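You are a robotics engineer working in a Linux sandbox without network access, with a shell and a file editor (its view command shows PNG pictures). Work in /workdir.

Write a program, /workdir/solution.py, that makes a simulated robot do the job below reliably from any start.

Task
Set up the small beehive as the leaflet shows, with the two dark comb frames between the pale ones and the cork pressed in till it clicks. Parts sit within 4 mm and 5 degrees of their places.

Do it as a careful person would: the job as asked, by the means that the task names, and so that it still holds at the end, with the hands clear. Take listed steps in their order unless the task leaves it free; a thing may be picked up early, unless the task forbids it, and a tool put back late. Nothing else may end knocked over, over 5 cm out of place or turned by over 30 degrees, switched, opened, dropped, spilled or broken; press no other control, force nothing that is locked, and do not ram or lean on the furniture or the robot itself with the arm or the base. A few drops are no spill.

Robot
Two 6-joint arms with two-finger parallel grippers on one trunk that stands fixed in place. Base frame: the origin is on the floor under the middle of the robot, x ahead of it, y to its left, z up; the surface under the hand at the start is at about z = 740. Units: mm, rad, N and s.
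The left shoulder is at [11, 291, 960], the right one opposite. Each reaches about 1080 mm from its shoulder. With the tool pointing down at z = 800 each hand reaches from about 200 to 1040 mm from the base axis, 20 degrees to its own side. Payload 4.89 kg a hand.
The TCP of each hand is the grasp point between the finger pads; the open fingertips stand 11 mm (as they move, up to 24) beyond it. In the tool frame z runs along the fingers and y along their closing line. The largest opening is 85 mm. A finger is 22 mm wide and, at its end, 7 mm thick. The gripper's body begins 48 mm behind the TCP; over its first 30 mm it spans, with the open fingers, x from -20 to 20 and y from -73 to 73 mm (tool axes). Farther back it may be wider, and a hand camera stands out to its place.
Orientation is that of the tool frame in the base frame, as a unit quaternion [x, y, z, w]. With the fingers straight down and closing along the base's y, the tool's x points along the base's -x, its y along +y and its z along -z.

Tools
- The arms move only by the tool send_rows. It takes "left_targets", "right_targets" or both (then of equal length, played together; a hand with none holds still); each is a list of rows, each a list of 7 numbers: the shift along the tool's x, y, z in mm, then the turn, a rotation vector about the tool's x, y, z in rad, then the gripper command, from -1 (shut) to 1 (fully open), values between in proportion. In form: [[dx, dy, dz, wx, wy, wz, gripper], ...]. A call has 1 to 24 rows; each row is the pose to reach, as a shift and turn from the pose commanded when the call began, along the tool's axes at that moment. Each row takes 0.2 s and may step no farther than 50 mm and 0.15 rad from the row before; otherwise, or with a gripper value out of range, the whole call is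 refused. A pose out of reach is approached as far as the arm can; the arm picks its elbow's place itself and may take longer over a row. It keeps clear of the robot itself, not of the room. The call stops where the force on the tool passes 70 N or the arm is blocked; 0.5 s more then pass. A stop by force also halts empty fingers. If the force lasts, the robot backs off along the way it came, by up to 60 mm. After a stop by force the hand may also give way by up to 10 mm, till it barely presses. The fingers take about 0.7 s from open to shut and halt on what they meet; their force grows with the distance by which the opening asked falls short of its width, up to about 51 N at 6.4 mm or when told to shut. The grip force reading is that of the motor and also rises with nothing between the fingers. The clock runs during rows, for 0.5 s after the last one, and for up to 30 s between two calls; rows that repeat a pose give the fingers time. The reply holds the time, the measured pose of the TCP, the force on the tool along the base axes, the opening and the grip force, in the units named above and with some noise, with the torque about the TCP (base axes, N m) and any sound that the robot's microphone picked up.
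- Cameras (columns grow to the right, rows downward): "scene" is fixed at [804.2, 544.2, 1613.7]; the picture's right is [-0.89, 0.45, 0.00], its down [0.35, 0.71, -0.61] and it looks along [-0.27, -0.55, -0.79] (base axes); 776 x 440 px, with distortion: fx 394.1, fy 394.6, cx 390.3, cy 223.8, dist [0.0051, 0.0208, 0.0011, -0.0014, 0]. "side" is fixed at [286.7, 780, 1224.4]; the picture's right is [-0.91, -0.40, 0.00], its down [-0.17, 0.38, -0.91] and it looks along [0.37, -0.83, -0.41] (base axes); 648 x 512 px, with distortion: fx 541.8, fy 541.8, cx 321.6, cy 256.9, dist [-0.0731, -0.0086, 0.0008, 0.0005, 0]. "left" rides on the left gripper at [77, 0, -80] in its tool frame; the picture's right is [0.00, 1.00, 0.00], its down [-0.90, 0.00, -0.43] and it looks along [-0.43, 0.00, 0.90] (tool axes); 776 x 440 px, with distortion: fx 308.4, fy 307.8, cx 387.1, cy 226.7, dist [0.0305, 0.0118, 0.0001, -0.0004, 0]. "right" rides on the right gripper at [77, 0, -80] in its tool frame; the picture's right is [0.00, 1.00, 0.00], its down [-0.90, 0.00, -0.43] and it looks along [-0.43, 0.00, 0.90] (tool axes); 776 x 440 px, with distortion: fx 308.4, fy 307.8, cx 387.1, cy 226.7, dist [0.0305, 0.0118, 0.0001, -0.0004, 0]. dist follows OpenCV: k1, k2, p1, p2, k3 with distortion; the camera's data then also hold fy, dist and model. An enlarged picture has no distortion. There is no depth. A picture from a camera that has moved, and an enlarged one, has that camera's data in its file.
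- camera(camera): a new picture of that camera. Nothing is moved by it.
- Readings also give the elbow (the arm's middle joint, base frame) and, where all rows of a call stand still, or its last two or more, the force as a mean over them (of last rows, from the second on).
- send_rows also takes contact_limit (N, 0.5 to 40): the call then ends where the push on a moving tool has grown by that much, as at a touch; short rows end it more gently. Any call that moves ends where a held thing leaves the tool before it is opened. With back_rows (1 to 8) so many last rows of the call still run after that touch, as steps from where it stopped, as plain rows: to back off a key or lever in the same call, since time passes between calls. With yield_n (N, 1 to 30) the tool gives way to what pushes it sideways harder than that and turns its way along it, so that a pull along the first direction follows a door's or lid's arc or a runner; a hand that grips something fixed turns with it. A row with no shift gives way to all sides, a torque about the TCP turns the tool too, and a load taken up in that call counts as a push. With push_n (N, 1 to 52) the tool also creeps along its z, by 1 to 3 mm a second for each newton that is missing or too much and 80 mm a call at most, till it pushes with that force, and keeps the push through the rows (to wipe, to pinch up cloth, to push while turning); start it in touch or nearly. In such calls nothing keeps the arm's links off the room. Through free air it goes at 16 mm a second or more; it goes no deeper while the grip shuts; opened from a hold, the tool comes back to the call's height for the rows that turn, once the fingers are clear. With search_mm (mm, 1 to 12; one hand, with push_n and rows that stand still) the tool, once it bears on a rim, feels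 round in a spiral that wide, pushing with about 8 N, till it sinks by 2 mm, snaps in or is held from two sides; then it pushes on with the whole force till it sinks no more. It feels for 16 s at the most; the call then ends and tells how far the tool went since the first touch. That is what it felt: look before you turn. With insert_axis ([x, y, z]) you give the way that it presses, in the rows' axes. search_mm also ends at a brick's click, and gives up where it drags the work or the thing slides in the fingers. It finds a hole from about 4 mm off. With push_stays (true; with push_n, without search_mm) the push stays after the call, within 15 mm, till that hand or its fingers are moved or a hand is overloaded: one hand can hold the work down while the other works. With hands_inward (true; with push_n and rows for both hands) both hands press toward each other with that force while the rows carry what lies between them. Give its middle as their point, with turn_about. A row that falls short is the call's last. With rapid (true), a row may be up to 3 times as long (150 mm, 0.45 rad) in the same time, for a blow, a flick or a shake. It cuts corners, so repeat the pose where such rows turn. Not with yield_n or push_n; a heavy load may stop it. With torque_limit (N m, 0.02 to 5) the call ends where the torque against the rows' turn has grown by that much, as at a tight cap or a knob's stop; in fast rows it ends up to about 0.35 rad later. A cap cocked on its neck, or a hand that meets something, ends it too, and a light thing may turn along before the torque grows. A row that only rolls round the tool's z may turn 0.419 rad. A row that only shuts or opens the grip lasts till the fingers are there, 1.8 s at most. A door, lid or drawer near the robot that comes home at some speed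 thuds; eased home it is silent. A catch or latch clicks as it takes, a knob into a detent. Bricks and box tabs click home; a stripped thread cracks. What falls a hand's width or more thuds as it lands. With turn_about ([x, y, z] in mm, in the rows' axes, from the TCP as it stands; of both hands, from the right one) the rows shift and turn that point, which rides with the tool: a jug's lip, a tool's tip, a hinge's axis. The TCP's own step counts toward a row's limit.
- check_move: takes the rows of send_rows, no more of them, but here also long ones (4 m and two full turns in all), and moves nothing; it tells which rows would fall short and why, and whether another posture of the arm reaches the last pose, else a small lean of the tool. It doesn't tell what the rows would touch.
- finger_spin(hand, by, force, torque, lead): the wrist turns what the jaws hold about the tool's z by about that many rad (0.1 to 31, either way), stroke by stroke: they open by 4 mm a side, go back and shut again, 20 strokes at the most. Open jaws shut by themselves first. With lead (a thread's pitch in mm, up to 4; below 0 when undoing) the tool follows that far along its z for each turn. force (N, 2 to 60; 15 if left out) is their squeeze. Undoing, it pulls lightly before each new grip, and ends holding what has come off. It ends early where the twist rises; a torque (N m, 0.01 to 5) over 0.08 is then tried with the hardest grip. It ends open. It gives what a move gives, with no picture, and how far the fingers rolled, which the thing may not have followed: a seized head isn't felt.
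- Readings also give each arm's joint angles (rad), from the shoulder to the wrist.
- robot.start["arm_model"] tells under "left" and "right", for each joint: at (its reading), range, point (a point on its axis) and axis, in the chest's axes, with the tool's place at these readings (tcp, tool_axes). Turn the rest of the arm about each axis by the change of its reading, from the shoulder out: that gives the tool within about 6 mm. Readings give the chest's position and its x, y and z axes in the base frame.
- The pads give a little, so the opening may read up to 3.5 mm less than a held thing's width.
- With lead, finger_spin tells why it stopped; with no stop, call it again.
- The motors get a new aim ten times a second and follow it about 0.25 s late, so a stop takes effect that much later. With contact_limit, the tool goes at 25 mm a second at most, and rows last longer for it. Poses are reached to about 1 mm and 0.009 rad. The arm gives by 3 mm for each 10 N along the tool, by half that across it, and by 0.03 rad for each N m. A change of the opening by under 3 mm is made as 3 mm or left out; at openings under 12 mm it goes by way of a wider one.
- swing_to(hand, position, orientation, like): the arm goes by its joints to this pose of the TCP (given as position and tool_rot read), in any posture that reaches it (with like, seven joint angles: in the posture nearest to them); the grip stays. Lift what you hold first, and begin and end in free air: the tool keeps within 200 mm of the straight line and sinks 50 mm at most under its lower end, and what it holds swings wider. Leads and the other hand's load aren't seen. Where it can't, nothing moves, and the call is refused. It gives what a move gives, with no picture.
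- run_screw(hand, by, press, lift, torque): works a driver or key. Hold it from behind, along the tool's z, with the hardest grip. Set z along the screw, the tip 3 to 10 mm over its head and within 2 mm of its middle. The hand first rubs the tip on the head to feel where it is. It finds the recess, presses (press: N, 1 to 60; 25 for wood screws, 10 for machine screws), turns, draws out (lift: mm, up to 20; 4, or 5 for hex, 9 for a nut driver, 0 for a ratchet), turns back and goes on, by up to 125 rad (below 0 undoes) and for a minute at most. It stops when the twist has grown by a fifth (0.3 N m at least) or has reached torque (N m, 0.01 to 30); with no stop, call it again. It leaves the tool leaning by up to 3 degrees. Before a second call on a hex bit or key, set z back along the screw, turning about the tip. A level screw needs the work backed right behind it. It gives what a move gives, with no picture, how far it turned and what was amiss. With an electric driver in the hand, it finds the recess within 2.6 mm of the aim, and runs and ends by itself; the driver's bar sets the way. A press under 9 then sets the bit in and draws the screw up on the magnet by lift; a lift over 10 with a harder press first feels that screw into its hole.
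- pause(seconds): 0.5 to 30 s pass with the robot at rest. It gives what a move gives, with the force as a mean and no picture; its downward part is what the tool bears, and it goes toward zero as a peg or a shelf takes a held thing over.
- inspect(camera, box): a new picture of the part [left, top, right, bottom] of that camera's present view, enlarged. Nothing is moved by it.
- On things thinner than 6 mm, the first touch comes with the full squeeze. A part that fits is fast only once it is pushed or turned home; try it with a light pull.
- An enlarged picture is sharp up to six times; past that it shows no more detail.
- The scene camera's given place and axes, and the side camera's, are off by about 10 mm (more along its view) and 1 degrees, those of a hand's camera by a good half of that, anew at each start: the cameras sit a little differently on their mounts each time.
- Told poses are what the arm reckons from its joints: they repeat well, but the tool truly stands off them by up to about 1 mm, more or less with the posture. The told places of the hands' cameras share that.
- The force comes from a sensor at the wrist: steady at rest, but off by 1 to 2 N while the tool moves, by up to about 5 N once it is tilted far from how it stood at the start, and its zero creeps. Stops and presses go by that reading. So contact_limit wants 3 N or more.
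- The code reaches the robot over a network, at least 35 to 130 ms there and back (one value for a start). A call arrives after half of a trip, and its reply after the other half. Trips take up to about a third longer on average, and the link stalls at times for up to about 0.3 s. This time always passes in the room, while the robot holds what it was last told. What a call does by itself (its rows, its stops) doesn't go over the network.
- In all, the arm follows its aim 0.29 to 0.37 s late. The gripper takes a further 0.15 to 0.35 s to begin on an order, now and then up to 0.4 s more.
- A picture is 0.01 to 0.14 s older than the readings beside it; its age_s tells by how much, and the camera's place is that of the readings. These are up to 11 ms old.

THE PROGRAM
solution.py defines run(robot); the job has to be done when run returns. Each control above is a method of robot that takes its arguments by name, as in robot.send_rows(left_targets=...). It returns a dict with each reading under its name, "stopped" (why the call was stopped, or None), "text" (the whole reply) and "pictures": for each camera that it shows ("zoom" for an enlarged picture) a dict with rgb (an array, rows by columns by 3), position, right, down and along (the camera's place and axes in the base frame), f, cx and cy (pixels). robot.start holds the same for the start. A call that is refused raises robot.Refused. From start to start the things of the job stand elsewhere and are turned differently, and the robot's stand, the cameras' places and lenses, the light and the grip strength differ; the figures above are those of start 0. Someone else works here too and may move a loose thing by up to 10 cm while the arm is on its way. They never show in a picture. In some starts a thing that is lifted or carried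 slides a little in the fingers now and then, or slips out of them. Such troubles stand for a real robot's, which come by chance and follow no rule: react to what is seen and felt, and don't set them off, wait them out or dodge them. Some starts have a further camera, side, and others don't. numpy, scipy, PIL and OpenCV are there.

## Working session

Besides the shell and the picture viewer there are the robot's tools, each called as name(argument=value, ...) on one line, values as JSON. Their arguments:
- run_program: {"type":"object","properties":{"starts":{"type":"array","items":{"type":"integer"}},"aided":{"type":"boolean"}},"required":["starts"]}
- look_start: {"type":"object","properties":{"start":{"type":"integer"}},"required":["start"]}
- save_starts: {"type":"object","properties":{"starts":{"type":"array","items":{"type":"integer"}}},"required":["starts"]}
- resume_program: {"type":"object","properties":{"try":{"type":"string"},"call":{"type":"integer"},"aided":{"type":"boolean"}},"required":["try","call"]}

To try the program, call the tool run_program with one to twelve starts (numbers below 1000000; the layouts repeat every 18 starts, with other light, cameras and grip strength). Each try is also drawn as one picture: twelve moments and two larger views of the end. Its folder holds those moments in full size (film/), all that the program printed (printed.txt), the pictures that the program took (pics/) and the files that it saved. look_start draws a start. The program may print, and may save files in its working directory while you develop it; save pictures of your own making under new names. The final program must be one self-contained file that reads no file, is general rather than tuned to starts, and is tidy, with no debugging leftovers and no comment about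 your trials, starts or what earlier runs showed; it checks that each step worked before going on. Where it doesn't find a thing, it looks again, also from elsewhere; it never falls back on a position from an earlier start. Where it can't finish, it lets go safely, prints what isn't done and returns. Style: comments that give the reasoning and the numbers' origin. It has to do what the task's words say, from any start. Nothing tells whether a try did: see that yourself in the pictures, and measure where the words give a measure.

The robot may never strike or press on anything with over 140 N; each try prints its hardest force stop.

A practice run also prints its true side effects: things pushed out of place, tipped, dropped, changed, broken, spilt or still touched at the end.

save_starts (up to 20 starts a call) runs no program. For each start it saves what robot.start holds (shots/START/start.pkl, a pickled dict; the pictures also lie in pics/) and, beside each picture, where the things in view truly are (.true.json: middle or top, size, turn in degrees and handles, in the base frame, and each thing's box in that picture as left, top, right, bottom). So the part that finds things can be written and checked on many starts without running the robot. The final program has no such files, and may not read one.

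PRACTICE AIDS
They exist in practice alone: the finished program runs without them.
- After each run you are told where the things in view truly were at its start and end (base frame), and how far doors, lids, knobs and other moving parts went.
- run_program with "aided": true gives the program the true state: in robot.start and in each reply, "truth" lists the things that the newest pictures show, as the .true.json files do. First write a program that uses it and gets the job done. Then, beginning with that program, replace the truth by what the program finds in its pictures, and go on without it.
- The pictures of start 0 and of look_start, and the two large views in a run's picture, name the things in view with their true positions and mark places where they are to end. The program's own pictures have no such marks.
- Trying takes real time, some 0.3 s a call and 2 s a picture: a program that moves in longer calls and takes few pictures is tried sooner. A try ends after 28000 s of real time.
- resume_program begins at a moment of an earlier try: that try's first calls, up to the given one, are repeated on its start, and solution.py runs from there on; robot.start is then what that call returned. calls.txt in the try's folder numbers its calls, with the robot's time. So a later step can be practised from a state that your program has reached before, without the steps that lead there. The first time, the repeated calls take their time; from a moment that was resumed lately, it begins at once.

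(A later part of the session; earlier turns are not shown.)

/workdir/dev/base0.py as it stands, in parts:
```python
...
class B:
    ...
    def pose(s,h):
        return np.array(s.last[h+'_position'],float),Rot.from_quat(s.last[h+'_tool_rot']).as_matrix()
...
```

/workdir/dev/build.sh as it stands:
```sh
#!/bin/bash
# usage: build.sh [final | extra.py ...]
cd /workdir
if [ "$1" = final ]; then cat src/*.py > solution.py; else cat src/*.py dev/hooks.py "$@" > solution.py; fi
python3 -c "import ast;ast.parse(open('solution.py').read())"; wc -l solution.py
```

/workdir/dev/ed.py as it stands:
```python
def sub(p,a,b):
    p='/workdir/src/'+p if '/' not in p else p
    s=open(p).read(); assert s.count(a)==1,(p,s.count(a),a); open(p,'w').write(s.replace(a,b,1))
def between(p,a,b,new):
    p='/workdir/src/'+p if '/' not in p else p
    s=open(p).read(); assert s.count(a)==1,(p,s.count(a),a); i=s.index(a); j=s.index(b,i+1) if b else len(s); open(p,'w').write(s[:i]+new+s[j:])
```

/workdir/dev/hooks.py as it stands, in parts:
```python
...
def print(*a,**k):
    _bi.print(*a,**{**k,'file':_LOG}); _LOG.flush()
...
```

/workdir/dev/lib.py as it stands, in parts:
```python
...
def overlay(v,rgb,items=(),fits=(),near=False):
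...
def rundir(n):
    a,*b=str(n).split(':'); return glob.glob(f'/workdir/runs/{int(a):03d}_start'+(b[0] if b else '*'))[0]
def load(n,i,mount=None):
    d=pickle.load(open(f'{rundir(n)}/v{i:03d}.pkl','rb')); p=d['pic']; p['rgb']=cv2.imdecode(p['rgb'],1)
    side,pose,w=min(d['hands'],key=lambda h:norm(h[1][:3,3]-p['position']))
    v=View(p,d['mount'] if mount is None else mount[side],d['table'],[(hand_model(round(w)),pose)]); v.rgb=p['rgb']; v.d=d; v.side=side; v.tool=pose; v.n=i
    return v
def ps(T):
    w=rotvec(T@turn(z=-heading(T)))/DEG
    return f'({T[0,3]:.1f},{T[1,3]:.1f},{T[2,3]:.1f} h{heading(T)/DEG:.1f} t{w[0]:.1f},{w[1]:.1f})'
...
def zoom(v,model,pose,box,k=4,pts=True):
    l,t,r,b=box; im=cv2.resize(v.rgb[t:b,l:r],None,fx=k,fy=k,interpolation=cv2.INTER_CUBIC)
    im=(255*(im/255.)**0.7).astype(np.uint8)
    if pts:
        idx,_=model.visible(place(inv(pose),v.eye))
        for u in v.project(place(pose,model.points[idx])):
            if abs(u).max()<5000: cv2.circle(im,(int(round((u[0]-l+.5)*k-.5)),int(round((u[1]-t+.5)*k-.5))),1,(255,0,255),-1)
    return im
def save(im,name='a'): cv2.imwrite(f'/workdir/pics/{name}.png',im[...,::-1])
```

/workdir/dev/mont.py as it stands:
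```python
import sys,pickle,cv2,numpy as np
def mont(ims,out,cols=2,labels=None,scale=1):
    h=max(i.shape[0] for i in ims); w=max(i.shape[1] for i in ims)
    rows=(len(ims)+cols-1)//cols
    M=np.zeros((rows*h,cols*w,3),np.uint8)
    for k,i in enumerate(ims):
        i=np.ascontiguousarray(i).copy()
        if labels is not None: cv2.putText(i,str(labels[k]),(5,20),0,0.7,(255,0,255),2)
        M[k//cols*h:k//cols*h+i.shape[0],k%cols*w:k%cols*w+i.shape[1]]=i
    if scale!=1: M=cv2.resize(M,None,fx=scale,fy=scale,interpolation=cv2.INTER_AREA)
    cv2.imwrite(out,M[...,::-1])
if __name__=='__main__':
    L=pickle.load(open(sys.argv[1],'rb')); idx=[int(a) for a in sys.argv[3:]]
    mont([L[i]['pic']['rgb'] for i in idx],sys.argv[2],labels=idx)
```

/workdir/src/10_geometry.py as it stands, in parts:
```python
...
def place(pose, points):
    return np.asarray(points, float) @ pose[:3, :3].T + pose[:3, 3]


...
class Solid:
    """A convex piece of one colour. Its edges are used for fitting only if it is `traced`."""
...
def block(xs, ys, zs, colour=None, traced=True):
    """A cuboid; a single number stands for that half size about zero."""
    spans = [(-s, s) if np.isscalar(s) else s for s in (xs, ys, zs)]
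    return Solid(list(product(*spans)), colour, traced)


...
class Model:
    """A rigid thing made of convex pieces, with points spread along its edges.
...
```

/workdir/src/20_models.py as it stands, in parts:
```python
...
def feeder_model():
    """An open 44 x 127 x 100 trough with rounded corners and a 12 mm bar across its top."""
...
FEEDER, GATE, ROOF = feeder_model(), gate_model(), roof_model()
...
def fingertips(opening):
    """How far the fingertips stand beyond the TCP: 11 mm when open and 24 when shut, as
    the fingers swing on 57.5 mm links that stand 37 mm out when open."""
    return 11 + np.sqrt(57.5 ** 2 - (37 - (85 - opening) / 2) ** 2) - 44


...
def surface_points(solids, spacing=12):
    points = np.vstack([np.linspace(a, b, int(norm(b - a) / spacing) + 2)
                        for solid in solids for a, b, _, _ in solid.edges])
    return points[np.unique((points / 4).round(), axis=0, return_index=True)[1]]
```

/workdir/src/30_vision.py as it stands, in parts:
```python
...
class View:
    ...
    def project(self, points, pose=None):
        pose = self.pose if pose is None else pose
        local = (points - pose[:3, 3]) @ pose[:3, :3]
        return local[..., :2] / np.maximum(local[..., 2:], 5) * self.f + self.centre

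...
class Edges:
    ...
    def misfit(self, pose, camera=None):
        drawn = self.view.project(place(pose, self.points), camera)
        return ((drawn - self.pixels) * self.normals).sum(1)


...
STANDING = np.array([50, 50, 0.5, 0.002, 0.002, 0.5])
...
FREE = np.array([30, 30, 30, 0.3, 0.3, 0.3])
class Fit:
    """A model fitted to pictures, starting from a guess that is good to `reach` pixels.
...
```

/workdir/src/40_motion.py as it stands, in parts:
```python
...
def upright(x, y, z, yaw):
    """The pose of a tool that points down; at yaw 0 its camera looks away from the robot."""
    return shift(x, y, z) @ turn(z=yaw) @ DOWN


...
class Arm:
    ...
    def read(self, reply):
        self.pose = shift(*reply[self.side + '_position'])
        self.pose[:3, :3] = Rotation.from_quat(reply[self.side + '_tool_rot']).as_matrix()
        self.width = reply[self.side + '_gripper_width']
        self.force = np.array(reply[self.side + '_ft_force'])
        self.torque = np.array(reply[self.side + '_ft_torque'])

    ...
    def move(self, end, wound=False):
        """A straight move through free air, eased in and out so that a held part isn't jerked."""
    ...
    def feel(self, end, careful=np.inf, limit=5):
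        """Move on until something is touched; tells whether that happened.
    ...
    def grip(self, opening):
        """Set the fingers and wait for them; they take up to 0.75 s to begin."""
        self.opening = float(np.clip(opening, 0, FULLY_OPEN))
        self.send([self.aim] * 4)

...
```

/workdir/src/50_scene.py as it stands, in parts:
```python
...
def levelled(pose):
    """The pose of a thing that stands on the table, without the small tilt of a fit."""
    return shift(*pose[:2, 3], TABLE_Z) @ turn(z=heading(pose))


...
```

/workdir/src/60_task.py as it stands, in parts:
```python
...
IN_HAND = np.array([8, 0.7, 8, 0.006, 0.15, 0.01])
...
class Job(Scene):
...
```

View /workdir/pics/a.png

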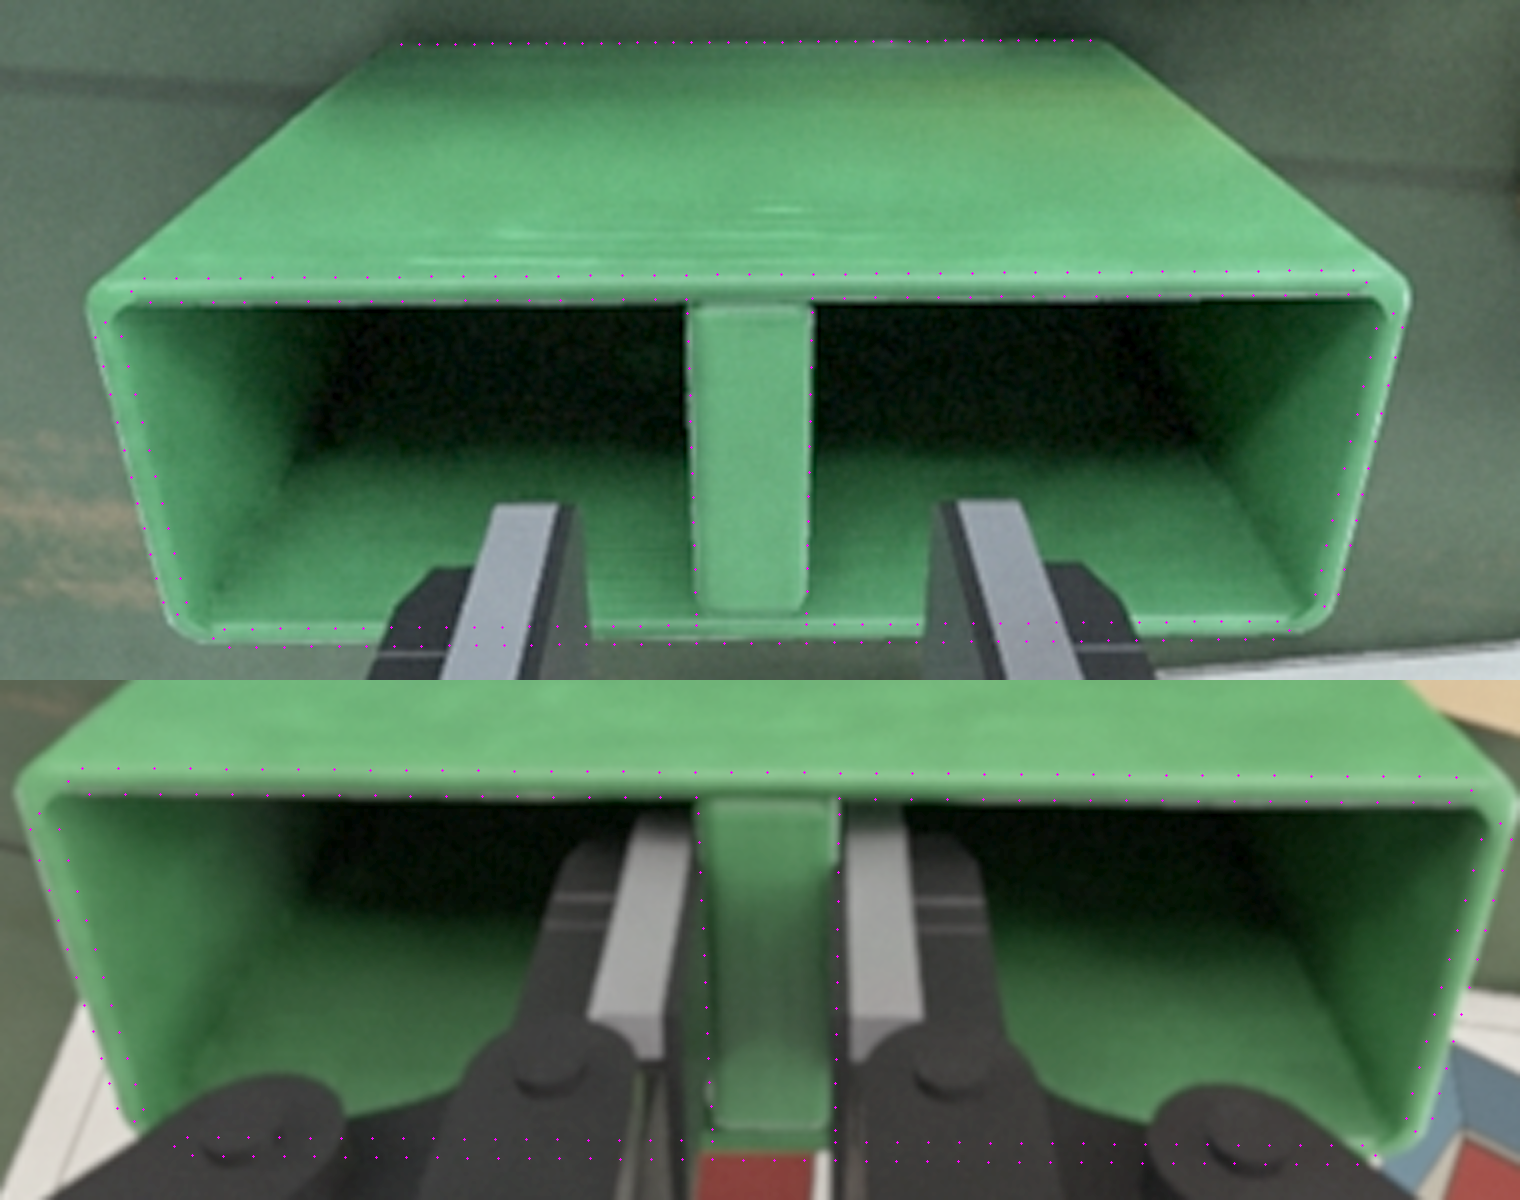

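```bash
cd /workdir && cat > /tmp/e.py <<'E'
exec(open('dev/ed.py').read())
between('20_models.py','def feeder_model','def gate_model','''def feeder_model():
    """An open 44 x 127 x 100 trough with a 12 mm bar across its top. Its 2.5 mm walls are
    rounded above and below, and meet in corners of 4.5 mm radius."""
    arc = [(np.cos(a), np.sin(a)) for a in np.linspace(0, np.pi / 2, 5)]
    section = [(side * (0.25 + c), z) for c, s in arc for side in (-1, 1) for z in (1 - s, 99 + s)]
    pieces = [block(19.5, 61, (0, 3), 'green', False), block(19.5, 6, (80, 99), 'green')]
    for side in (-1, 1):
        walls = [[(side * 20.75 + out, y, z) for out, z in section for y in (-59, 59)],
                 [(x, side * 62.25 + out, z) for out, z in section for x in (-17.5, 17.5)]]
        walls += [[(side * (17.5 + 4.5 * c), end * (59 + 4.5 * s), z) for c, s in arc
                   for z in (1, 99)] for end in (-1, 1)]
        for corners in walls:
            pieces.append(Solid(corners, 'green'))
            pieces[-1].edges = [edge for edge in pieces[-1].edges if norm(edge[0] - edge[1]) > 30]
    return Model(pieces, 3)


''')
E
python3 /tmp/e.py
cat > dev/t5.py <<'E'
exec(open('/workdir/dev/lib.py').read())
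print(len(FEEDER.points),len(surface_points(FEEDER.solids)))
ims=[]
for r,i,held in (('9:14',44,0),('9:14',45,0),('9:13',45,0),('9:13',46,0),('9:13',47,1),('9:8',48,0),('9:8',49,0),('9:8',50,1),('9:8',51,1)):
    v=load(r,i); g=v.d['poses']['feeder']; t0=time.time()
    f=Fit([v],FEEDER,g,IN_HAND,v.tool,reach=6) if held else Fit([v],FEEDER,levelled(g),STANDING,reach=6)
    f2=Fit([v],FEEDER,f.pose,FREE,reach=6)
    print(r,i,f'q{f.quality:.2f} n{f.support}',ps(f.pose),'free',f'q{f2.quality:.2f}',ps(f2.pose),(inv(v.tool)@f.pose)[:3,3] if held else [t['centre'] for t in v.d['truth'] if 'feeder' in t['name']],round(time.time()-t0,2))
    if i in (45,51,47): ims.append(overlay(v,v.rgb,fits=[f])[100:400,150:630])
save(np.vstack([np.hstack(ims[:2]),np.hstack(ims[2:])]))
E
python3 dev/t5.py; for s in 13 14 8 1; do echo $s; grep "grasp" runs/009_start$s/log.txt | awk '{gsub(/[\[\]]/," "); printf "%s/%s ", $2,$4}'; echo; done; grep "BOX\|lowered\|STOP" runs/009_start13/log.txt | sed -n '22,60p' | cut -c1-150
```

```text
2478 366
9:14 44 q0.59 n208 (776.7,133.8,740.1 h4.5 t0.0,-0.4) free q0.60 (777.2,133.7,740.4 h4.6 t0.0,-1.2) [[775.0, 133.0, 790.0]] 0.05
9:14 45 q0.57 n184 (776.8,134.0,740.5 h4.5 t0.0,-0.5) free q0.57 (777.0,134.0,740.6 h4.4 t0.1,-0.7) [[775.0, 133.0, 790.0]] 0.04
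9:13 45 q0.67 n234 (764.1,47.0,740.1 h173.8 t-0.1,-0.3) free q0.63 (764.3,46.8,740.2 h173.8 t-0.3,-0.8) [[763.0, 49.0, 790.0]] 0.05
9:13 46 q0.60 n184 (764.6,47.3,740.6 h173.7 t-0.1,-0.3) free q0.60 (764.7,47.3,740.7 h173.7 t-0.1,-0.5) [[763.0, 49.0, 790.0]] 0.04
9:13 47 q0.63 n160 (764.6,46.1,790.6 h173.4 t-0.0,-0.3) free q0.63 (764.7,46.2,790.6 h173.5 t0.0,-0.3) [  0.17  -0.78 106.94] 0.04
9:8 48 q0.65 n228 (778.9,185.8,739.7 h16.8 t0.1,-0.4) free q0.60 (779.5,185.7,740.3 h16.9 t0.1,-1.2) [[778.0, 186.0, 790.0]] 0.04
9:8 49 q0.56 n181 (779.0,185.6,740.1 h16.9 t0.2,-0.5) free q0.59 (779.2,185.7,740.3 h16.9 t0.3,-0.8) [[778.0, 186.0, 790.0]] 0.04
9:8 50 q0.59 n156 (779.4,186.1,790.4 h16.9 t0.5,-0.6) free q0.59 (779.4,186.2,790.4 h16.9 t0.5,-0.6) [  0.07   0.12 106.17] 0.03
9:8 51 q0.45 n118 (668.9,-95.7,904.6 h-94.6 t0.1,0.0) free q0.47 (669.0,-95.6,904.5 h-94.6 t0.1,0.0) [  0.05  -0.38 105.9 ] 0.04
13
0.2/108.7 -0.4/108.75 -0.81/109.01 -0.36/113.29 -0.48/113.25 0.57/104.85 -0.29/104.86 -0.25/105.38 0.01/105.04 -0.74/106.13 -0.56/105.77 -0.16/105.54 0.8/104.83 -0.89/106.18 -0.78/106. -0.2/105.49 0.18/105.01 -0.36/107.64 
14
-1.05/108.82 -0.69/109.04 -0.88/109.05 -0.81/109.15 -0.62/105.47 -0.71/105.12 -0.55/105.27 -0.59/105.21 0.72/105.84 0.53/108.63 0.48/108.89 1.33/108.22 -0.16/105.7 0.13/105.72 0.48/105.08 0.95/105.1 
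8
-0.63/108.94 -1.31/109.49 -0.95/109.06 -0.71/109.05 6.25/101.68 0.32/106.38 0.45/106.21 0.96/106.04 -1.99/105.8 -1.23/105.15 1.16/103.63 1.66/102.9 -0.4/104.74 -0.2/104.45 -1.1/106.05 -0.79/105.69 -0.11/105.21 -0.01/104.79 -0.45/107.16 
1
0.03/109.06 -0.61/109.07 -0.46/109.2 0.04/108.75 3.68/102.82 -0.57/106.04 -0.26/106.02 -0.46/105.91 0.74/107.12 1.45/106.96 1.51/106.84 1.73/106.34 -0.27/105.81 0.36/105.54 
   lowered first pale frame False 7.7 lowest 8.0
     v23 BOX q0.99 n152 c0.94 moved 0.2mm 0.1deg (540.7,-92.1,739.7 h83.6 t-0.0,-0.2)
     v27 BOX q1.00 n146 c0.91 moved 0.3mm 0.1deg (540.5,-92.4,739.9 h83.5 t-0.0,-0.1)
     v28 BOX q1.00 n142 c0.88 moved 0.6mm 0.1deg (540.9,-92.0,739.5 h83.6 t0.0,-0.2)
   lowered second pale frame False 27.2 lowest 27.0
     v29 BOX q1.00 n110 c0.68 moved 0.2mm 0.0deg (540.8,-91.9,739.7 h83.6 t-0.0,-0.2)
     #80 right {'contact_limit': 5} rows 19 asked [-0.06  0.19 31.17] at [543.9, -63.1, 864.8] F [-0.8, 0.5, 1.6] T [-0.08, 0.04, 0.02] w 22.1 STOP st
   lowered second pale frame True 0.1 lowest -4
     v30 BOX q0.99 n149 c0.93 moved 0.3mm 0.0deg (540.6,-92.1,739.7 h83.6 t-0.0,-0.2)
     v34 BOX q1.00 n146 c0.91 moved 0.3mm 0.1deg (540.8,-92.2,739.8 h83.6 t-0.0,-0.1)
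     v35 BOX q1.00 n144 c0.89 moved 0.3mm 0.0deg (540.5,-92.2,739.7 h83.6 t-0.0,-0.1)
   lowered first dark frame False 26.8 lowest 27.0
     v36 BOX q1.00 n107 c0.66 moved 0.3mm 0.1deg (540.8,-92.1,739.7 h83.6 t-0.1,-0.2)
     #103 right {'contact_limit': 5} rows 19 asked [ 0.09  0.27 31.69] at [535.7, -134.3, 864.4] F [-1.0, 0.1, 1.5] T [-0.04, -0.12, 0.02] w 22.1 STOP
   lowered first dark frame True -0.1 lowest -4
     v37 BOX q1.00 n190 c0.95 moved 2.2mm 0.2deg (540.3,-94.2,739.6 h83.5 t-0.1,-0.0)
     v41 BOX q1.00 n145 c0.90 moved 0.6mm 0.1deg (540.6,-94.5,739.6 h83.5 t-0.0,-0.1)
     v42 BOX q1.00 n143 c0.89 moved 0.3mm 0.1deg (540.4,-94.7,739.7 h83.5 t-0.0,-0.1)
   lowered second dark frame False 27.0 lowest 27.0
     v43 BOX q1.00 n124 c0.77 moved 0.5mm 0.0deg (540.7,-94.3,739.6 h83.5 t-0.0,-0.2)
     #126 right {'contact_limit': 5} rows 19 asked [ 0.17 -0.09 31.56] at [538.8, -101.3, 864.8] F [0.0, 0.2, 0.1] T [-0.05, -0.03, 0.01] w 22.1 STOP 
   lowered second dark frame True 0.2 lowest -4
     v44 BOX q1.00 n189 c0.94 moved 0.6mm 0.1deg (540.2,-94.5,739.5 h83.5 t-0.0,-0.0)
     #141 left {} rows 15 asked [205.41 -90.36  -3.16] at [676.0, 19.7, 1020.5] F [0.2, -0.1, 0.2] T [0.04, 0.03, -0.01] w 0.0 STOP stopped in row 6 (
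```

View /workdir/pics/a.png

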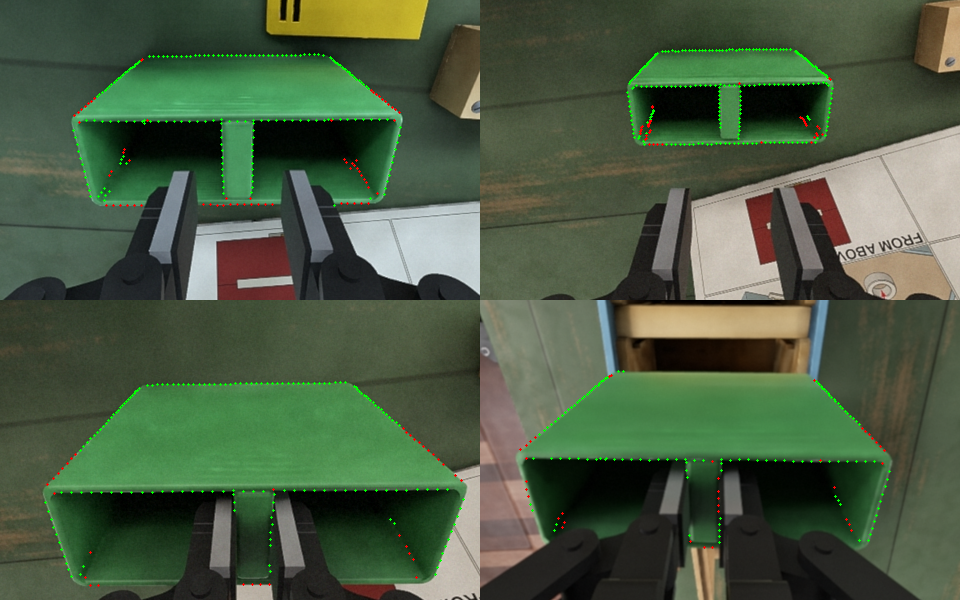

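```bash
cd /workdir && cat > dev/t6.py <<'E'
exec(open('/workdir/dev/lib.py').read())
def fm(a,b,rc,h,wall,rb):
    arc = [(np.cos(t), np.sin(t)) for t in np.linspace(0, np.pi / 2, 5)]
    section=[(-rb+rb*c,rb-rb*s) for c,s in arc]+[(-wall,0)]+[(-wall/2+side*(wall/2-1+c),h-1+s) for c,s in arc for side in(-1,1)]
    pieces=[block(a-wall,b-wall,(0,3),'green',False),block(a-wall,6,(80,99),'green')]
    for side in (-1,1):
        walls=[[(side*(a+o),y,z) for o,z in section for y in (rc-b,b-rc)],[(x,side*(b+o),z) for o,z in section for x in (rc-a,a-rc)]]
        walls+=[[(side*(a-rc+rc*c),end*(b-rc+rc*s),z) for c,s in arc for z in (1,99)] for end in (-1,1)]
        for c in walls:
            pieces.append(Solid(c,'green')); pieces[-1].edges=[e for e in pieces[-1].edges if norm(e[0]-e[1])>30 and e[2]@e[3]>0.85]
    return Model(pieces,3)
V=[(load(r,i),held) for r,i,held in (('9:14',44,0),('9:14',45,0),('9:13',45,0),('9:13',46,0),('9:13',47,1),('9:8',48,0),('9:8',49,0),('9:8',50,1))]
def cost(p,show=False):
    m=fm(*p); c=[]
    for v,held in V:
        g=v.d['poses']['feeder']
        f=Fit([v],m,g,IN_HAND,v.tool,reach=6) if held else Fit([v],m,levelled(g),STANDING,reach=6)
        r=f.edges[0].misfit(f.pose); c.append(np.minimum(r**2,2).mean())
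        if show: print(f'q{f.quality:.2f} n{f.support} rms {c[-1]**.5:.2f}',ps(f.pose),(inv(v.tool)@f.pose)[:3,3] if held else '')
    return np.mean(c)
p=np.array([22,63.5,4.5,100,2.5,1.]); best=cost(p)
for step in (0.5,0.25):
  for _ in range(2):
    for k in range(6):
        for d in (step,-step):
            while True:
                q=p.copy(); q[k]+=d*(2 if k==2 else 1)
                if q[4]<2.01 or q[5]<0.2 or q[5]>q[4]-.1 or q[2]<1: break
                c=cost(q)
                if c<best: best,p=c,q
                else: break
    print(p,best)
cost(p,True)
E
python3 dev/t6.py; for s in 14 8 1; do echo $s; grep "BOX\|SEATED" runs/009_start$s/log.txt | tail -n +14 | awk '/BOX/{printf "%s ", $7} /SEATED/{print "|",$2,$3}'; echo; done
```

```text
[ 23.   64.    4.5 100.5   3.    0.5] 0.30706574037205414
[ 23.5  64.    4.5 100.    3.5   0.5] 0.23497005368676355
[ 23.75  63.5    4.5  100.25   3.5    0.75] 0.22366615353982108
[ 23.5   63.5    4.5  100.     3.5    0.75] 0.2201683734696526
q0.81 n187 rms 0.44 (778.3,133.9,740.5 h4.5 t0.1,-0.8) 
q0.88 n187 rms 0.44 (778.5,134.1,740.5 h4.5 t0.1,-1.0) 
q0.81 n185 rms 0.42 (765.6,46.9,740.3 h173.7 t-0.1,-0.7) 
q0.87 n187 rms 0.42 (766.3,47.1,740.4 h173.8 t-0.1,-0.8) 
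q0.95 n176 rms 0.42 (766.3,46.0,790.6 h173.5 t-0.1,-0.9) [ -1.54  -0.73 106.95]
q0.80 n184 rms 0.54 (780.5,186.2,740.1 h16.9 t0.2,-0.8) 
q0.88 n184 rms 0.52 (780.6,186.0,740.0 h16.9 t0.3,-1.0) 
q0.89 n167 rms 0.54 (781.1,186.6,790.2 h16.9 t0.6,-1.1) [ -1.69   0.09 106.34]
14
4.6mm 0.5mm 0.5mm 0.2mm 0.2mm | first pale
0.5mm 0.2mm 0.1mm 0.5mm | second pale
0.4mm 0.2mm 0.2mm 1.8mm | first dark
0.3mm 0.4mm 0.5mm 0.2mm | second dark

8
1.2mm 0.4mm 0.4mm 0.4mm 0.2mm 0.1mm 0.3mm | first pale
0.5mm 0.5mm 0.5mm 0.4mm 0.5mm 0.4mm | second pale
0.4mm 0.3mm 0.3mm 0.2mm 0.1mm 0.7mm | first dark
0.6mm 0.2mm 0.5mm 0.6mm | second dark

1
9.2mm 0.4mm 0.1mm 0.4mm 0.3mm | first pale
0.1mm 0.2mm 0.2mm 0.1mm | second pale
0.6mm 0.3mm 0.2mm 1.4mm | first dark
0.4mm 
```

```bash
cd /workdir && cat > dev/t7.py <<'E'
exec(open('/workdir/dev/lib.py').read())
c=[]
for s in (8,13,14,1):
    S=pickle.load(open(sorted(glob.glob(rundir(f'9:{s}')+'/state*'))[0],'rb')); P=S['things']['feeder']['pose']
    for i in range(10,52):
        try: v=load(f'9:{s}',i)
        except Exception: break
        u=v.project(place(P,FEEDER.corners)); e=place(inv(P),v.eye)
        if u.min()>0 and (u<v.size).all() and abs(e[:2]).max()/e[2]>0.6: c.append((norm(e),s,i,u.min(0),u.max(0)))
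c.sort(key=lambda a:a[0]); ims=[]
for d,s,i,lo,hi in c[:6]:
    v=load(f'9:{s}',i); m=((lo+hi)/2).astype(int).clip([95,75],v.size-[95,75]); print(s,i,d)
    ims.append(zoom(v,FEEDER,None,(m[0]-95,m[1]-75,m[0]+95,m[1]+75),3,False))
save(np.vstack([np.hstack(ims[:3]),np.hstack(ims[3:6])]))
E
python3 dev/t7.py
```

```text
8 23 318.84946336795656
8 22 386.4072071838322
8 24 395.3623128505072
8 37 396.3266079982316
8 40 397.26892004568924
8 36 397.62056555277405
```

View /workdir/pics/a.png

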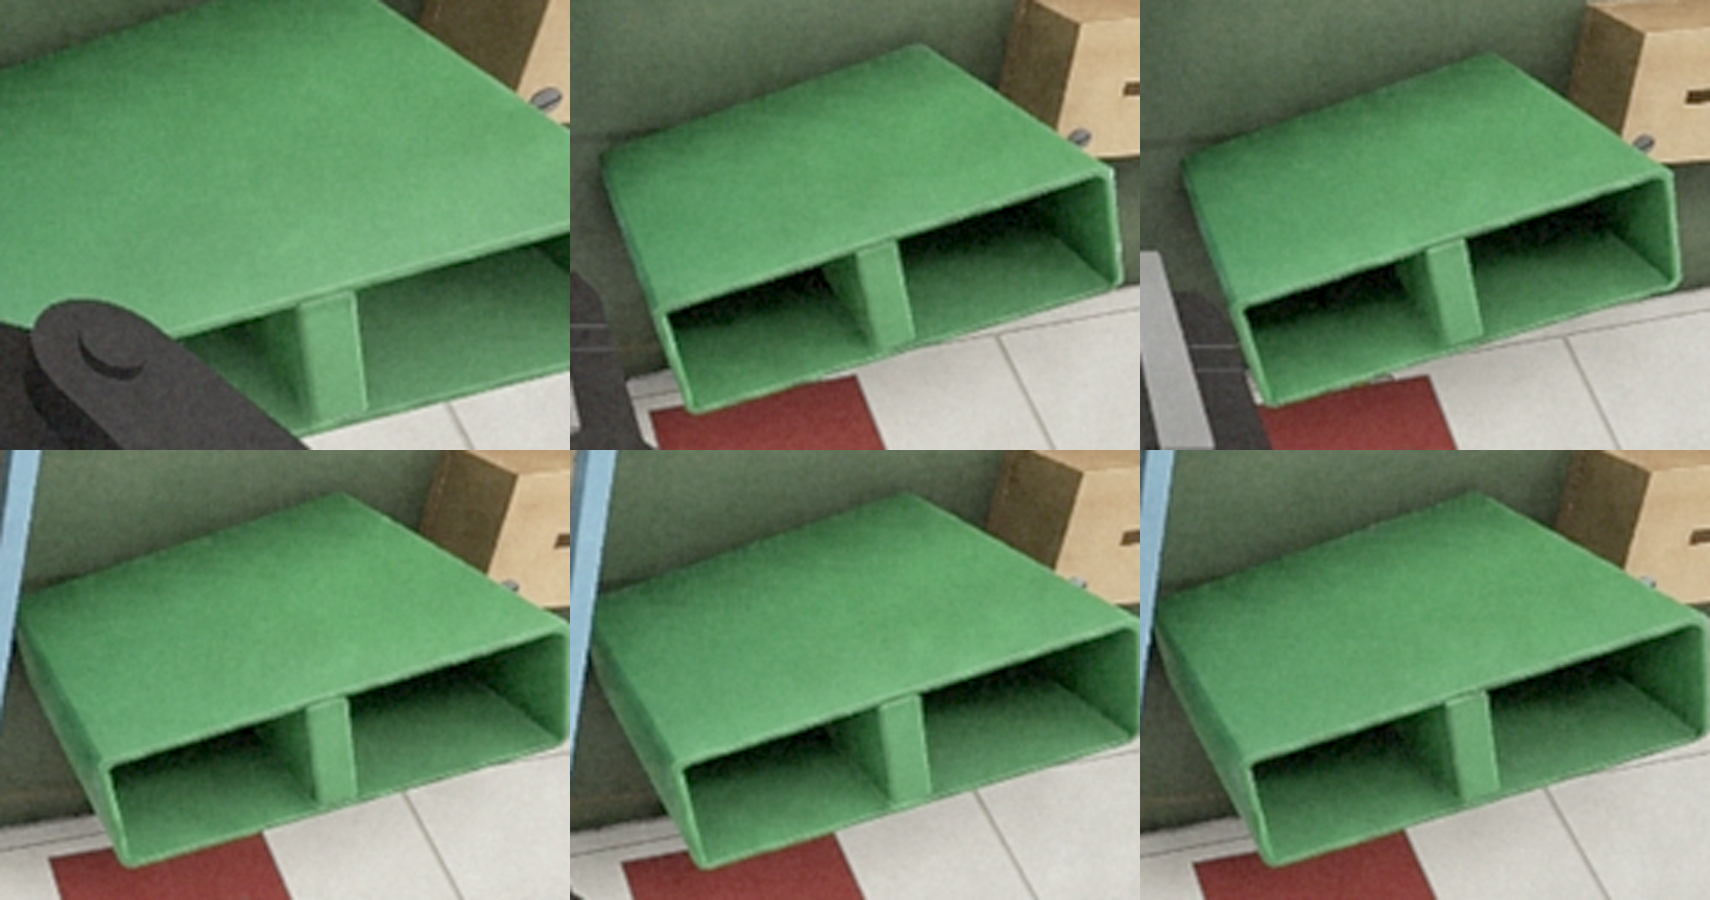

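```bash
cd /workdir && python3 - <<'E'
s=open('dev/t6.py').read()
a=s.index('def fm'); b=s.index('V=[')
s=s[:a]+'''def fm(tx,ty,rc,top,wall,rb):
    a,b,h=22,63.5,100
    arc = [(np.cos(t), np.sin(t)) for t in np.linspace(0, np.pi / 2, 5)]
    section=[(-rb+rb*c,rb-rb*s) for c,s in arc]+[(-wall,0)]+[(-wall/2+side*(wall/2-top+top*c),h-top+top*s) for c,s in arc for side in(-1,1)]
    pieces=[block(a-wall,b-wall,(0,3),'green',False),block(a-wall,6,(60,99),'green')]
    for side in (-1,1):
        walls=[[(side*(a+o),y,z) for o,z in section for y in (rc-b,b-rc)],[(x,side*(b+o),z) for o,z in section for x in (rc-a,a-rc)]]
        walls+=[[(side*(a-rc+rc*c),end*(b-rc+rc*s),z) for c,s in arc for z in (1,99)] for end in (-1,1)]
        for c in walls:
            c=np.array(c); c[:,:2]-=np.sign(c[:,:2])*(c[:,2:]<50)*[tx,ty]
            pieces.append(Solid(c,'green')); pieces[-1].edges=[e for e in pieces[-1].edges if norm(e[0]-e[1])>30 and e[2]@e[3]>0.85]
    return Model(pieces,3)
STANDING=STANDING*[1,1,1,.1,.1,1]; IN_HAND=IN_HAND*[1,1,1,1,.02,1]
'''+s[b:].replace("p=np.array([22,63.5,4.5,100,2.5,1.])","p=np.array([1,1,4,1,2.5,1.])").replace("q[4]<2.01 or","q[4]<2*q[3]+.01 or q[3]<.2 or").replace("('9:8',50,1))","('9:8',50,1),('9:8',23,0),('9:8',22,0))").replace("g=v.d['poses']['feeder']","g=v.d['poses']['feeder']")
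open('dev/t6.py','w').write(s)
E
python3 dev/t6.py
```

```text
[1.5 0.5 4.  0.5 3.  1.5] 0.18184084912724024
[1.5 1.  4.  0.5 3.  2.5] 0.17133705063749077
[1.5  1.   4.   0.25 3.25 2.5 ] 0.15275859584196078
[1.5  1.25 4.   0.5  3.25 2.5 ] 0.14672482820688487
q0.99 n226 rms 0.34 (775.2,133.6,740.1 h4.6 t-0.0,-0.0) 
q1.00 n212 rms 0.30 (775.2,133.9,740.1 h4.6 t-0.0,-0.0) 
q1.00 n223 rms 0.34 (762.7,47.3,740.1 h173.7 t-0.0,0.0) 
q1.00 n212 rms 0.39 (763.2,47.5,740.1 h173.8 t-0.0,0.0) 
q0.99 n184 rms 0.32 (762.9,46.3,790.2 h173.5 t-0.1,0.2) [  1.93  -0.81 107.28]
q0.98 n224 rms 0.39 (777.5,185.4,739.8 h16.9 t0.0,-0.0) 
q0.98 n203 rms 0.42 (777.4,185.1,739.6 h16.9 t0.0,-0.0) 
q0.96 n177 rms 0.45 (777.8,185.7,789.8 h16.9 t0.3,-0.1) [  1.76   0.19 106.67]
q0.99 n149 rms 0.48 (777.9,186.2,739.2 h17.2 t-0.0,-0.0) 
q0.97 n184 rms 0.36 (777.5,186.2,739.4 h17.2 t-0.0,-0.0) 
```

```bash
cd /workdir && cat > dev/t7.py <<'E'
exec(open('/workdir/dev/lib.py').read())
v=load('9:14',45); B=inv(v.tool); print(v.d['hands'][0][2], fingertips(30.5))
e=place(B,v.eye)
for u in ((323.75,271.25),(340,270.75),(308.75,287),(318,287),(298.75,297.5),(292.5,315),(310.5,315),(439.5,270.2),(455,270.2),(470,286),(480,296),(487,315)):
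    d=(B@v.pose)[:3,:3]@np.r_[(np.array(u)-v.centre)/v.f,1]
    print(u,*[e+d*(x-e[0])/d[0] for x in (11,8)])
im=zoom(v,FEEDER,None,(230,255,560,440),4,False)
m,T=v.near[0]
for s in m.solids[2:]:
    for a,b,_,_ in s.edges:
        p=(v.project(place(T,[a,b]))-[230,255]+.5)*4
        if abs(p).max()<4000 and a[0]>0 and b[0]>0: cv2.line(im,tuple(p[0].astype(int)),tuple(p[1].astype(int)),(0,255,255),1)
save(im)
E
python3 dev/t7.py
```

```text
30.5 23.667340682266
(323.75, 271.25) [ 11.   -21.    19.38] [  8.   -22.07  23.89]
(340, 270.75) [ 11.   -15.66  19.62] [  8.   -16.45  24.14]
(308.75, 287) [ 11.   -24.09  10.79] [  8.   -25.32  14.86]
(318, 287) [ 11.   -21.25  10.77] [  8.   -22.33  14.83]
(298.75, 297.5) [ 11.   -25.91   5.74] [  8.   -27.23   9.55]
(292.5, 315) [ 11.   -25.76  -1.72] [  8.   -27.07   1.71]
(310.5, 315) [ 11.   -20.88  -1.76] [  8.   -21.94   1.66]
(439.5, 270.2) [11.   17.35 19.6 ] [ 8.   18.26 24.12]
(455, 270.2) [11.   22.49 19.54] [ 8.   23.66 24.06]
(470, 286) [11.   25.35 10.81] [ 8.   26.67 14.88]
(480, 296) [11.   27.1   5.93] [ 8.   28.51  9.75]
(487, 315) [11.   26.79 -2.19] [ 8.   28.18  1.21]
```

View /workdir/pics/a.png

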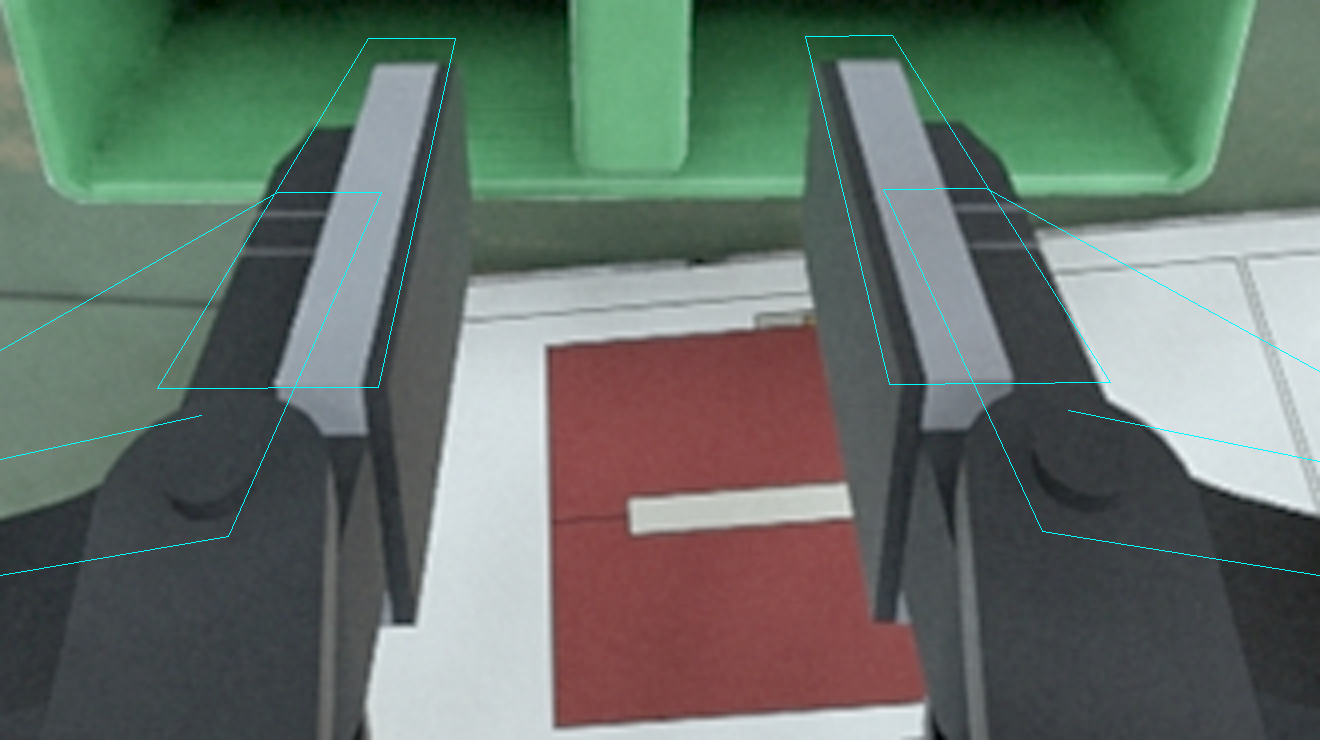

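```bash
cd /workdir && cat > /tmp/e.py <<'E'
exec(open('dev/ed.py').read())
between('20_models.py','def feeder_model','def gate_model','''def feeder_model():
    """An open 44 x 127 x 100 trough with a 12 mm bar across it. Its 3 mm walls are rounded
    above and below, draw in by 1.4 mm toward the foot, and meet in corners of 4 mm radius."""
    arc = [(np.cos(a), np.sin(a)) for a in np.linspace(0, np.pi / 2, 5)]
    section = [(-4.5, 0)] + [(2.5 * c - 3.9, 2.5 - 2.5 * s) for c, s in arc]
    section += [(side * (1.1 + c / 2) - 1.6, 99.5 + s / 2) for c, s in arc for side in (-1, 1)]
    pieces = [block(19, 60, (0, 3), 'green', False), block(19, 6, (60, 99), 'green')]
    for side in (-1, 1):
        walls = [[(side * (22 + out), y, z) for out, z in section for y in (-59.5, 59.5)],
                 [(x, side * (63.5 + out), z) for out, z in section for x in (-18, 18)]]
        walls += [[(side * (18 + out + 4 * c), end * (59.5 + out + 4 * s), z) for c, s in arc
                   for out, z in ((-1.4, 1), (0, 99))] for end in (-1, 1)]
        for corners in walls:
            wall = Solid(corners, 'green')
            # Only its long, rounded edges are real; the others are where it joins the next.
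            wall.edges = [(a, b, n1, n2) for a, b, n1, n2 in wall.edges
                          if norm(b - a) > 30 and n1 @ n2 > 0.85]
            pieces.append(wall)
    return Model(pieces, 3)


''')
E
python3 /tmp/e.py; python3 dev/t5.py | cut -c1-150
cat > dev/touch.py <<'E'
def dev_run(robot):
    J=Job(robot); arm=J.arms[1]
    arm.move(upright(850,-120,1000,np.pi/2),wound=True)
    for op in (85,40,22,0):
        arm.opening=op
        arm.move(upright(850,-120,775,np.pi/2)); arm.grip(op)
        t=arm.feel(upright(850,-120,740,np.pi/2),limit=3)
        r=robot.pause(seconds=1); arm.read(r)
        _bi.print(op,arm.width,t,'tcp over table',arm.pose[2,3]-740,'model',fingertips(arm.width),'F',arm.force)
    arm.move(upright(850,-120,900,np.pi/2))
    raise RuntimeError('experiment')
E
dev/build.sh dev/touch.py
```

```text
1962 264
9:14 44 q0.99 n225 (775.3,133.6,740.1 h4.6 t-0.0,-0.1) free q0.99 (775.3,133.6,740.2 h4.5 t-0.1,-0.1) [[775.0, 133.0, 790.0]] 0.04
9:14 45 q1.00 n212 (775.3,133.9,740.1 h4.5 t-0.0,-0.1) free q1.00 (775.3,133.9,740.2 h4.5 t-0.0,-0.1) [[775.0, 133.0, 790.0]] 0.04
9:13 45 q1.00 n224 (762.6,47.1,740.1 h173.8 t-0.1,0.2) free q0.99 (762.5,46.9,740.0 h173.7 t-0.3,0.2) [[763.0, 49.0, 790.0]] 0.04
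9:13 46 q0.99 n212 (763.1,47.4,740.1 h173.8 t-0.0,0.1) free q0.99 (763.0,47.4,740.1 h173.8 t-0.1,0.2) [[763.0, 49.0, 790.0]] 0.04
9:13 47 q0.99 n186 (762.9,46.3,790.2 h173.5 t-0.1,0.3) free q0.99 (762.9,46.3,790.2 h173.5 t-0.0,0.3) [  1.95  -0.81 107.29] 0.04
9:8 48 q0.98 n225 (777.6,185.4,739.9 h16.9 t0.0,-0.1) free q0.98 (777.7,185.3,740.0 h16.9 t-0.0,-0.2) [[778.0, 186.0, 790.0]] 0.04
9:8 49 q0.98 n205 (777.6,185.2,739.7 h16.9 t0.1,-0.1) free q0.98 (777.6,185.3,739.7 h16.9 t0.2,-0.1) [[778.0, 186.0, 790.0]] 0.04
9:8 50 q0.95 n177 (777.7,185.7,789.8 h16.9 t0.3,-0.0) free q0.95 (777.7,185.7,789.8 h16.9 t0.3,0.0) [  1.79   0.21 106.69] 0.04
9:8 51 q0.71 n133 (669.1,-94.0,904.0 h-94.5 t0.7,0.0) free q0.70 (669.1,-94.0,904.0 h-94.5 t0.7,0.0) [  1.73  -0.34 106.52] 0.04
1521 solution.py
```

run_program(starts=[8], aided=true)

```text
start 8: the program ran to its end; ended at 37 s after 18 calls; force stops 0; side effects: none; picture: runs/010_start8/film.png
truly, at the start (base frame, mm): hive box middle [662.0, -22.0, 802.0], turned -94.0 degrees; foundation frame middle [710.0, -215.0, 798.0], turned -90.0 degrees; comb frame middle [710.0, -265.0, 798.0], turned -90.0 degrees; comb frame middle [710.0, -365.0, 798.0], turned -90.0 degrees; foundation frame middle [710.0, -315.0, 798.0], turned -90.0 degrees; syrup feeder middle [778.0, 186.0, 790.0], turned 17.0 degrees; entrance gate middle [641.0, 534.0, 744.0], turned 51.0 degrees; crown board middle [533.0, -314.0, 752.0], turned -98.0 degrees; hive roof middle [567.0, 285.0, 786.0], turned -89.0 degrees; cork middle [791.0, 521.0, 753.0], turned 77.0 degrees; leaflet middle [959.0, 294.0, 873.0], turned -82.0 degrees
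truly, at the end (base frame, mm): hive box middle [662.0, -22.0, 802.0], turned -94.0 degrees; foundation frame middle [710.0, -215.0, 798.0], turned -90.0 degrees; comb frame middle [710.0, -265.0, 798.0], turned -90.0 degrees; comb frame middle [710.0, -365.0, 798.0], turned -90.0 degrees; foundation frame middle [710.0, -315.0, 798.0], turned -90.0 degrees; syrup feeder middle [778.0, 186.0, 790.0], turned 17.0 degrees; entrance gate middle [641.0, 534.0, 744.0], turned 51.0 degrees; crown board middle [533.0, -314.0, 752.0], turned -98.0 degrees; hive roof middle [567.0, 285.0, 786.0], turned -89.0 degrees; cork middle [791.0, 521.0, 753.0], turned 77.0 degrees; leaflet middle [959.0, 294.0, 873.0], turned -82.0 degrees
85 85.2 True tcp over table 10.799999999999955 model 10.929944229420549 F [0.  0.1 0.9]
40 40.0 True tcp over table 22.5 model 22.641710972974224 F [0.2 0.3 0.6]
22 22.1 True tcp over table 24.0 model 24.23152540339983 F [0.6 0.  0.1]
0 0.0 True tcp over table 23.899999999999977 model 24.236352085016733 F [0.1 0.1 0.7]
CRASH RuntimeError('experiment')
END calls 18 pics 0 sim 37.0 real 35 cpu 1
```

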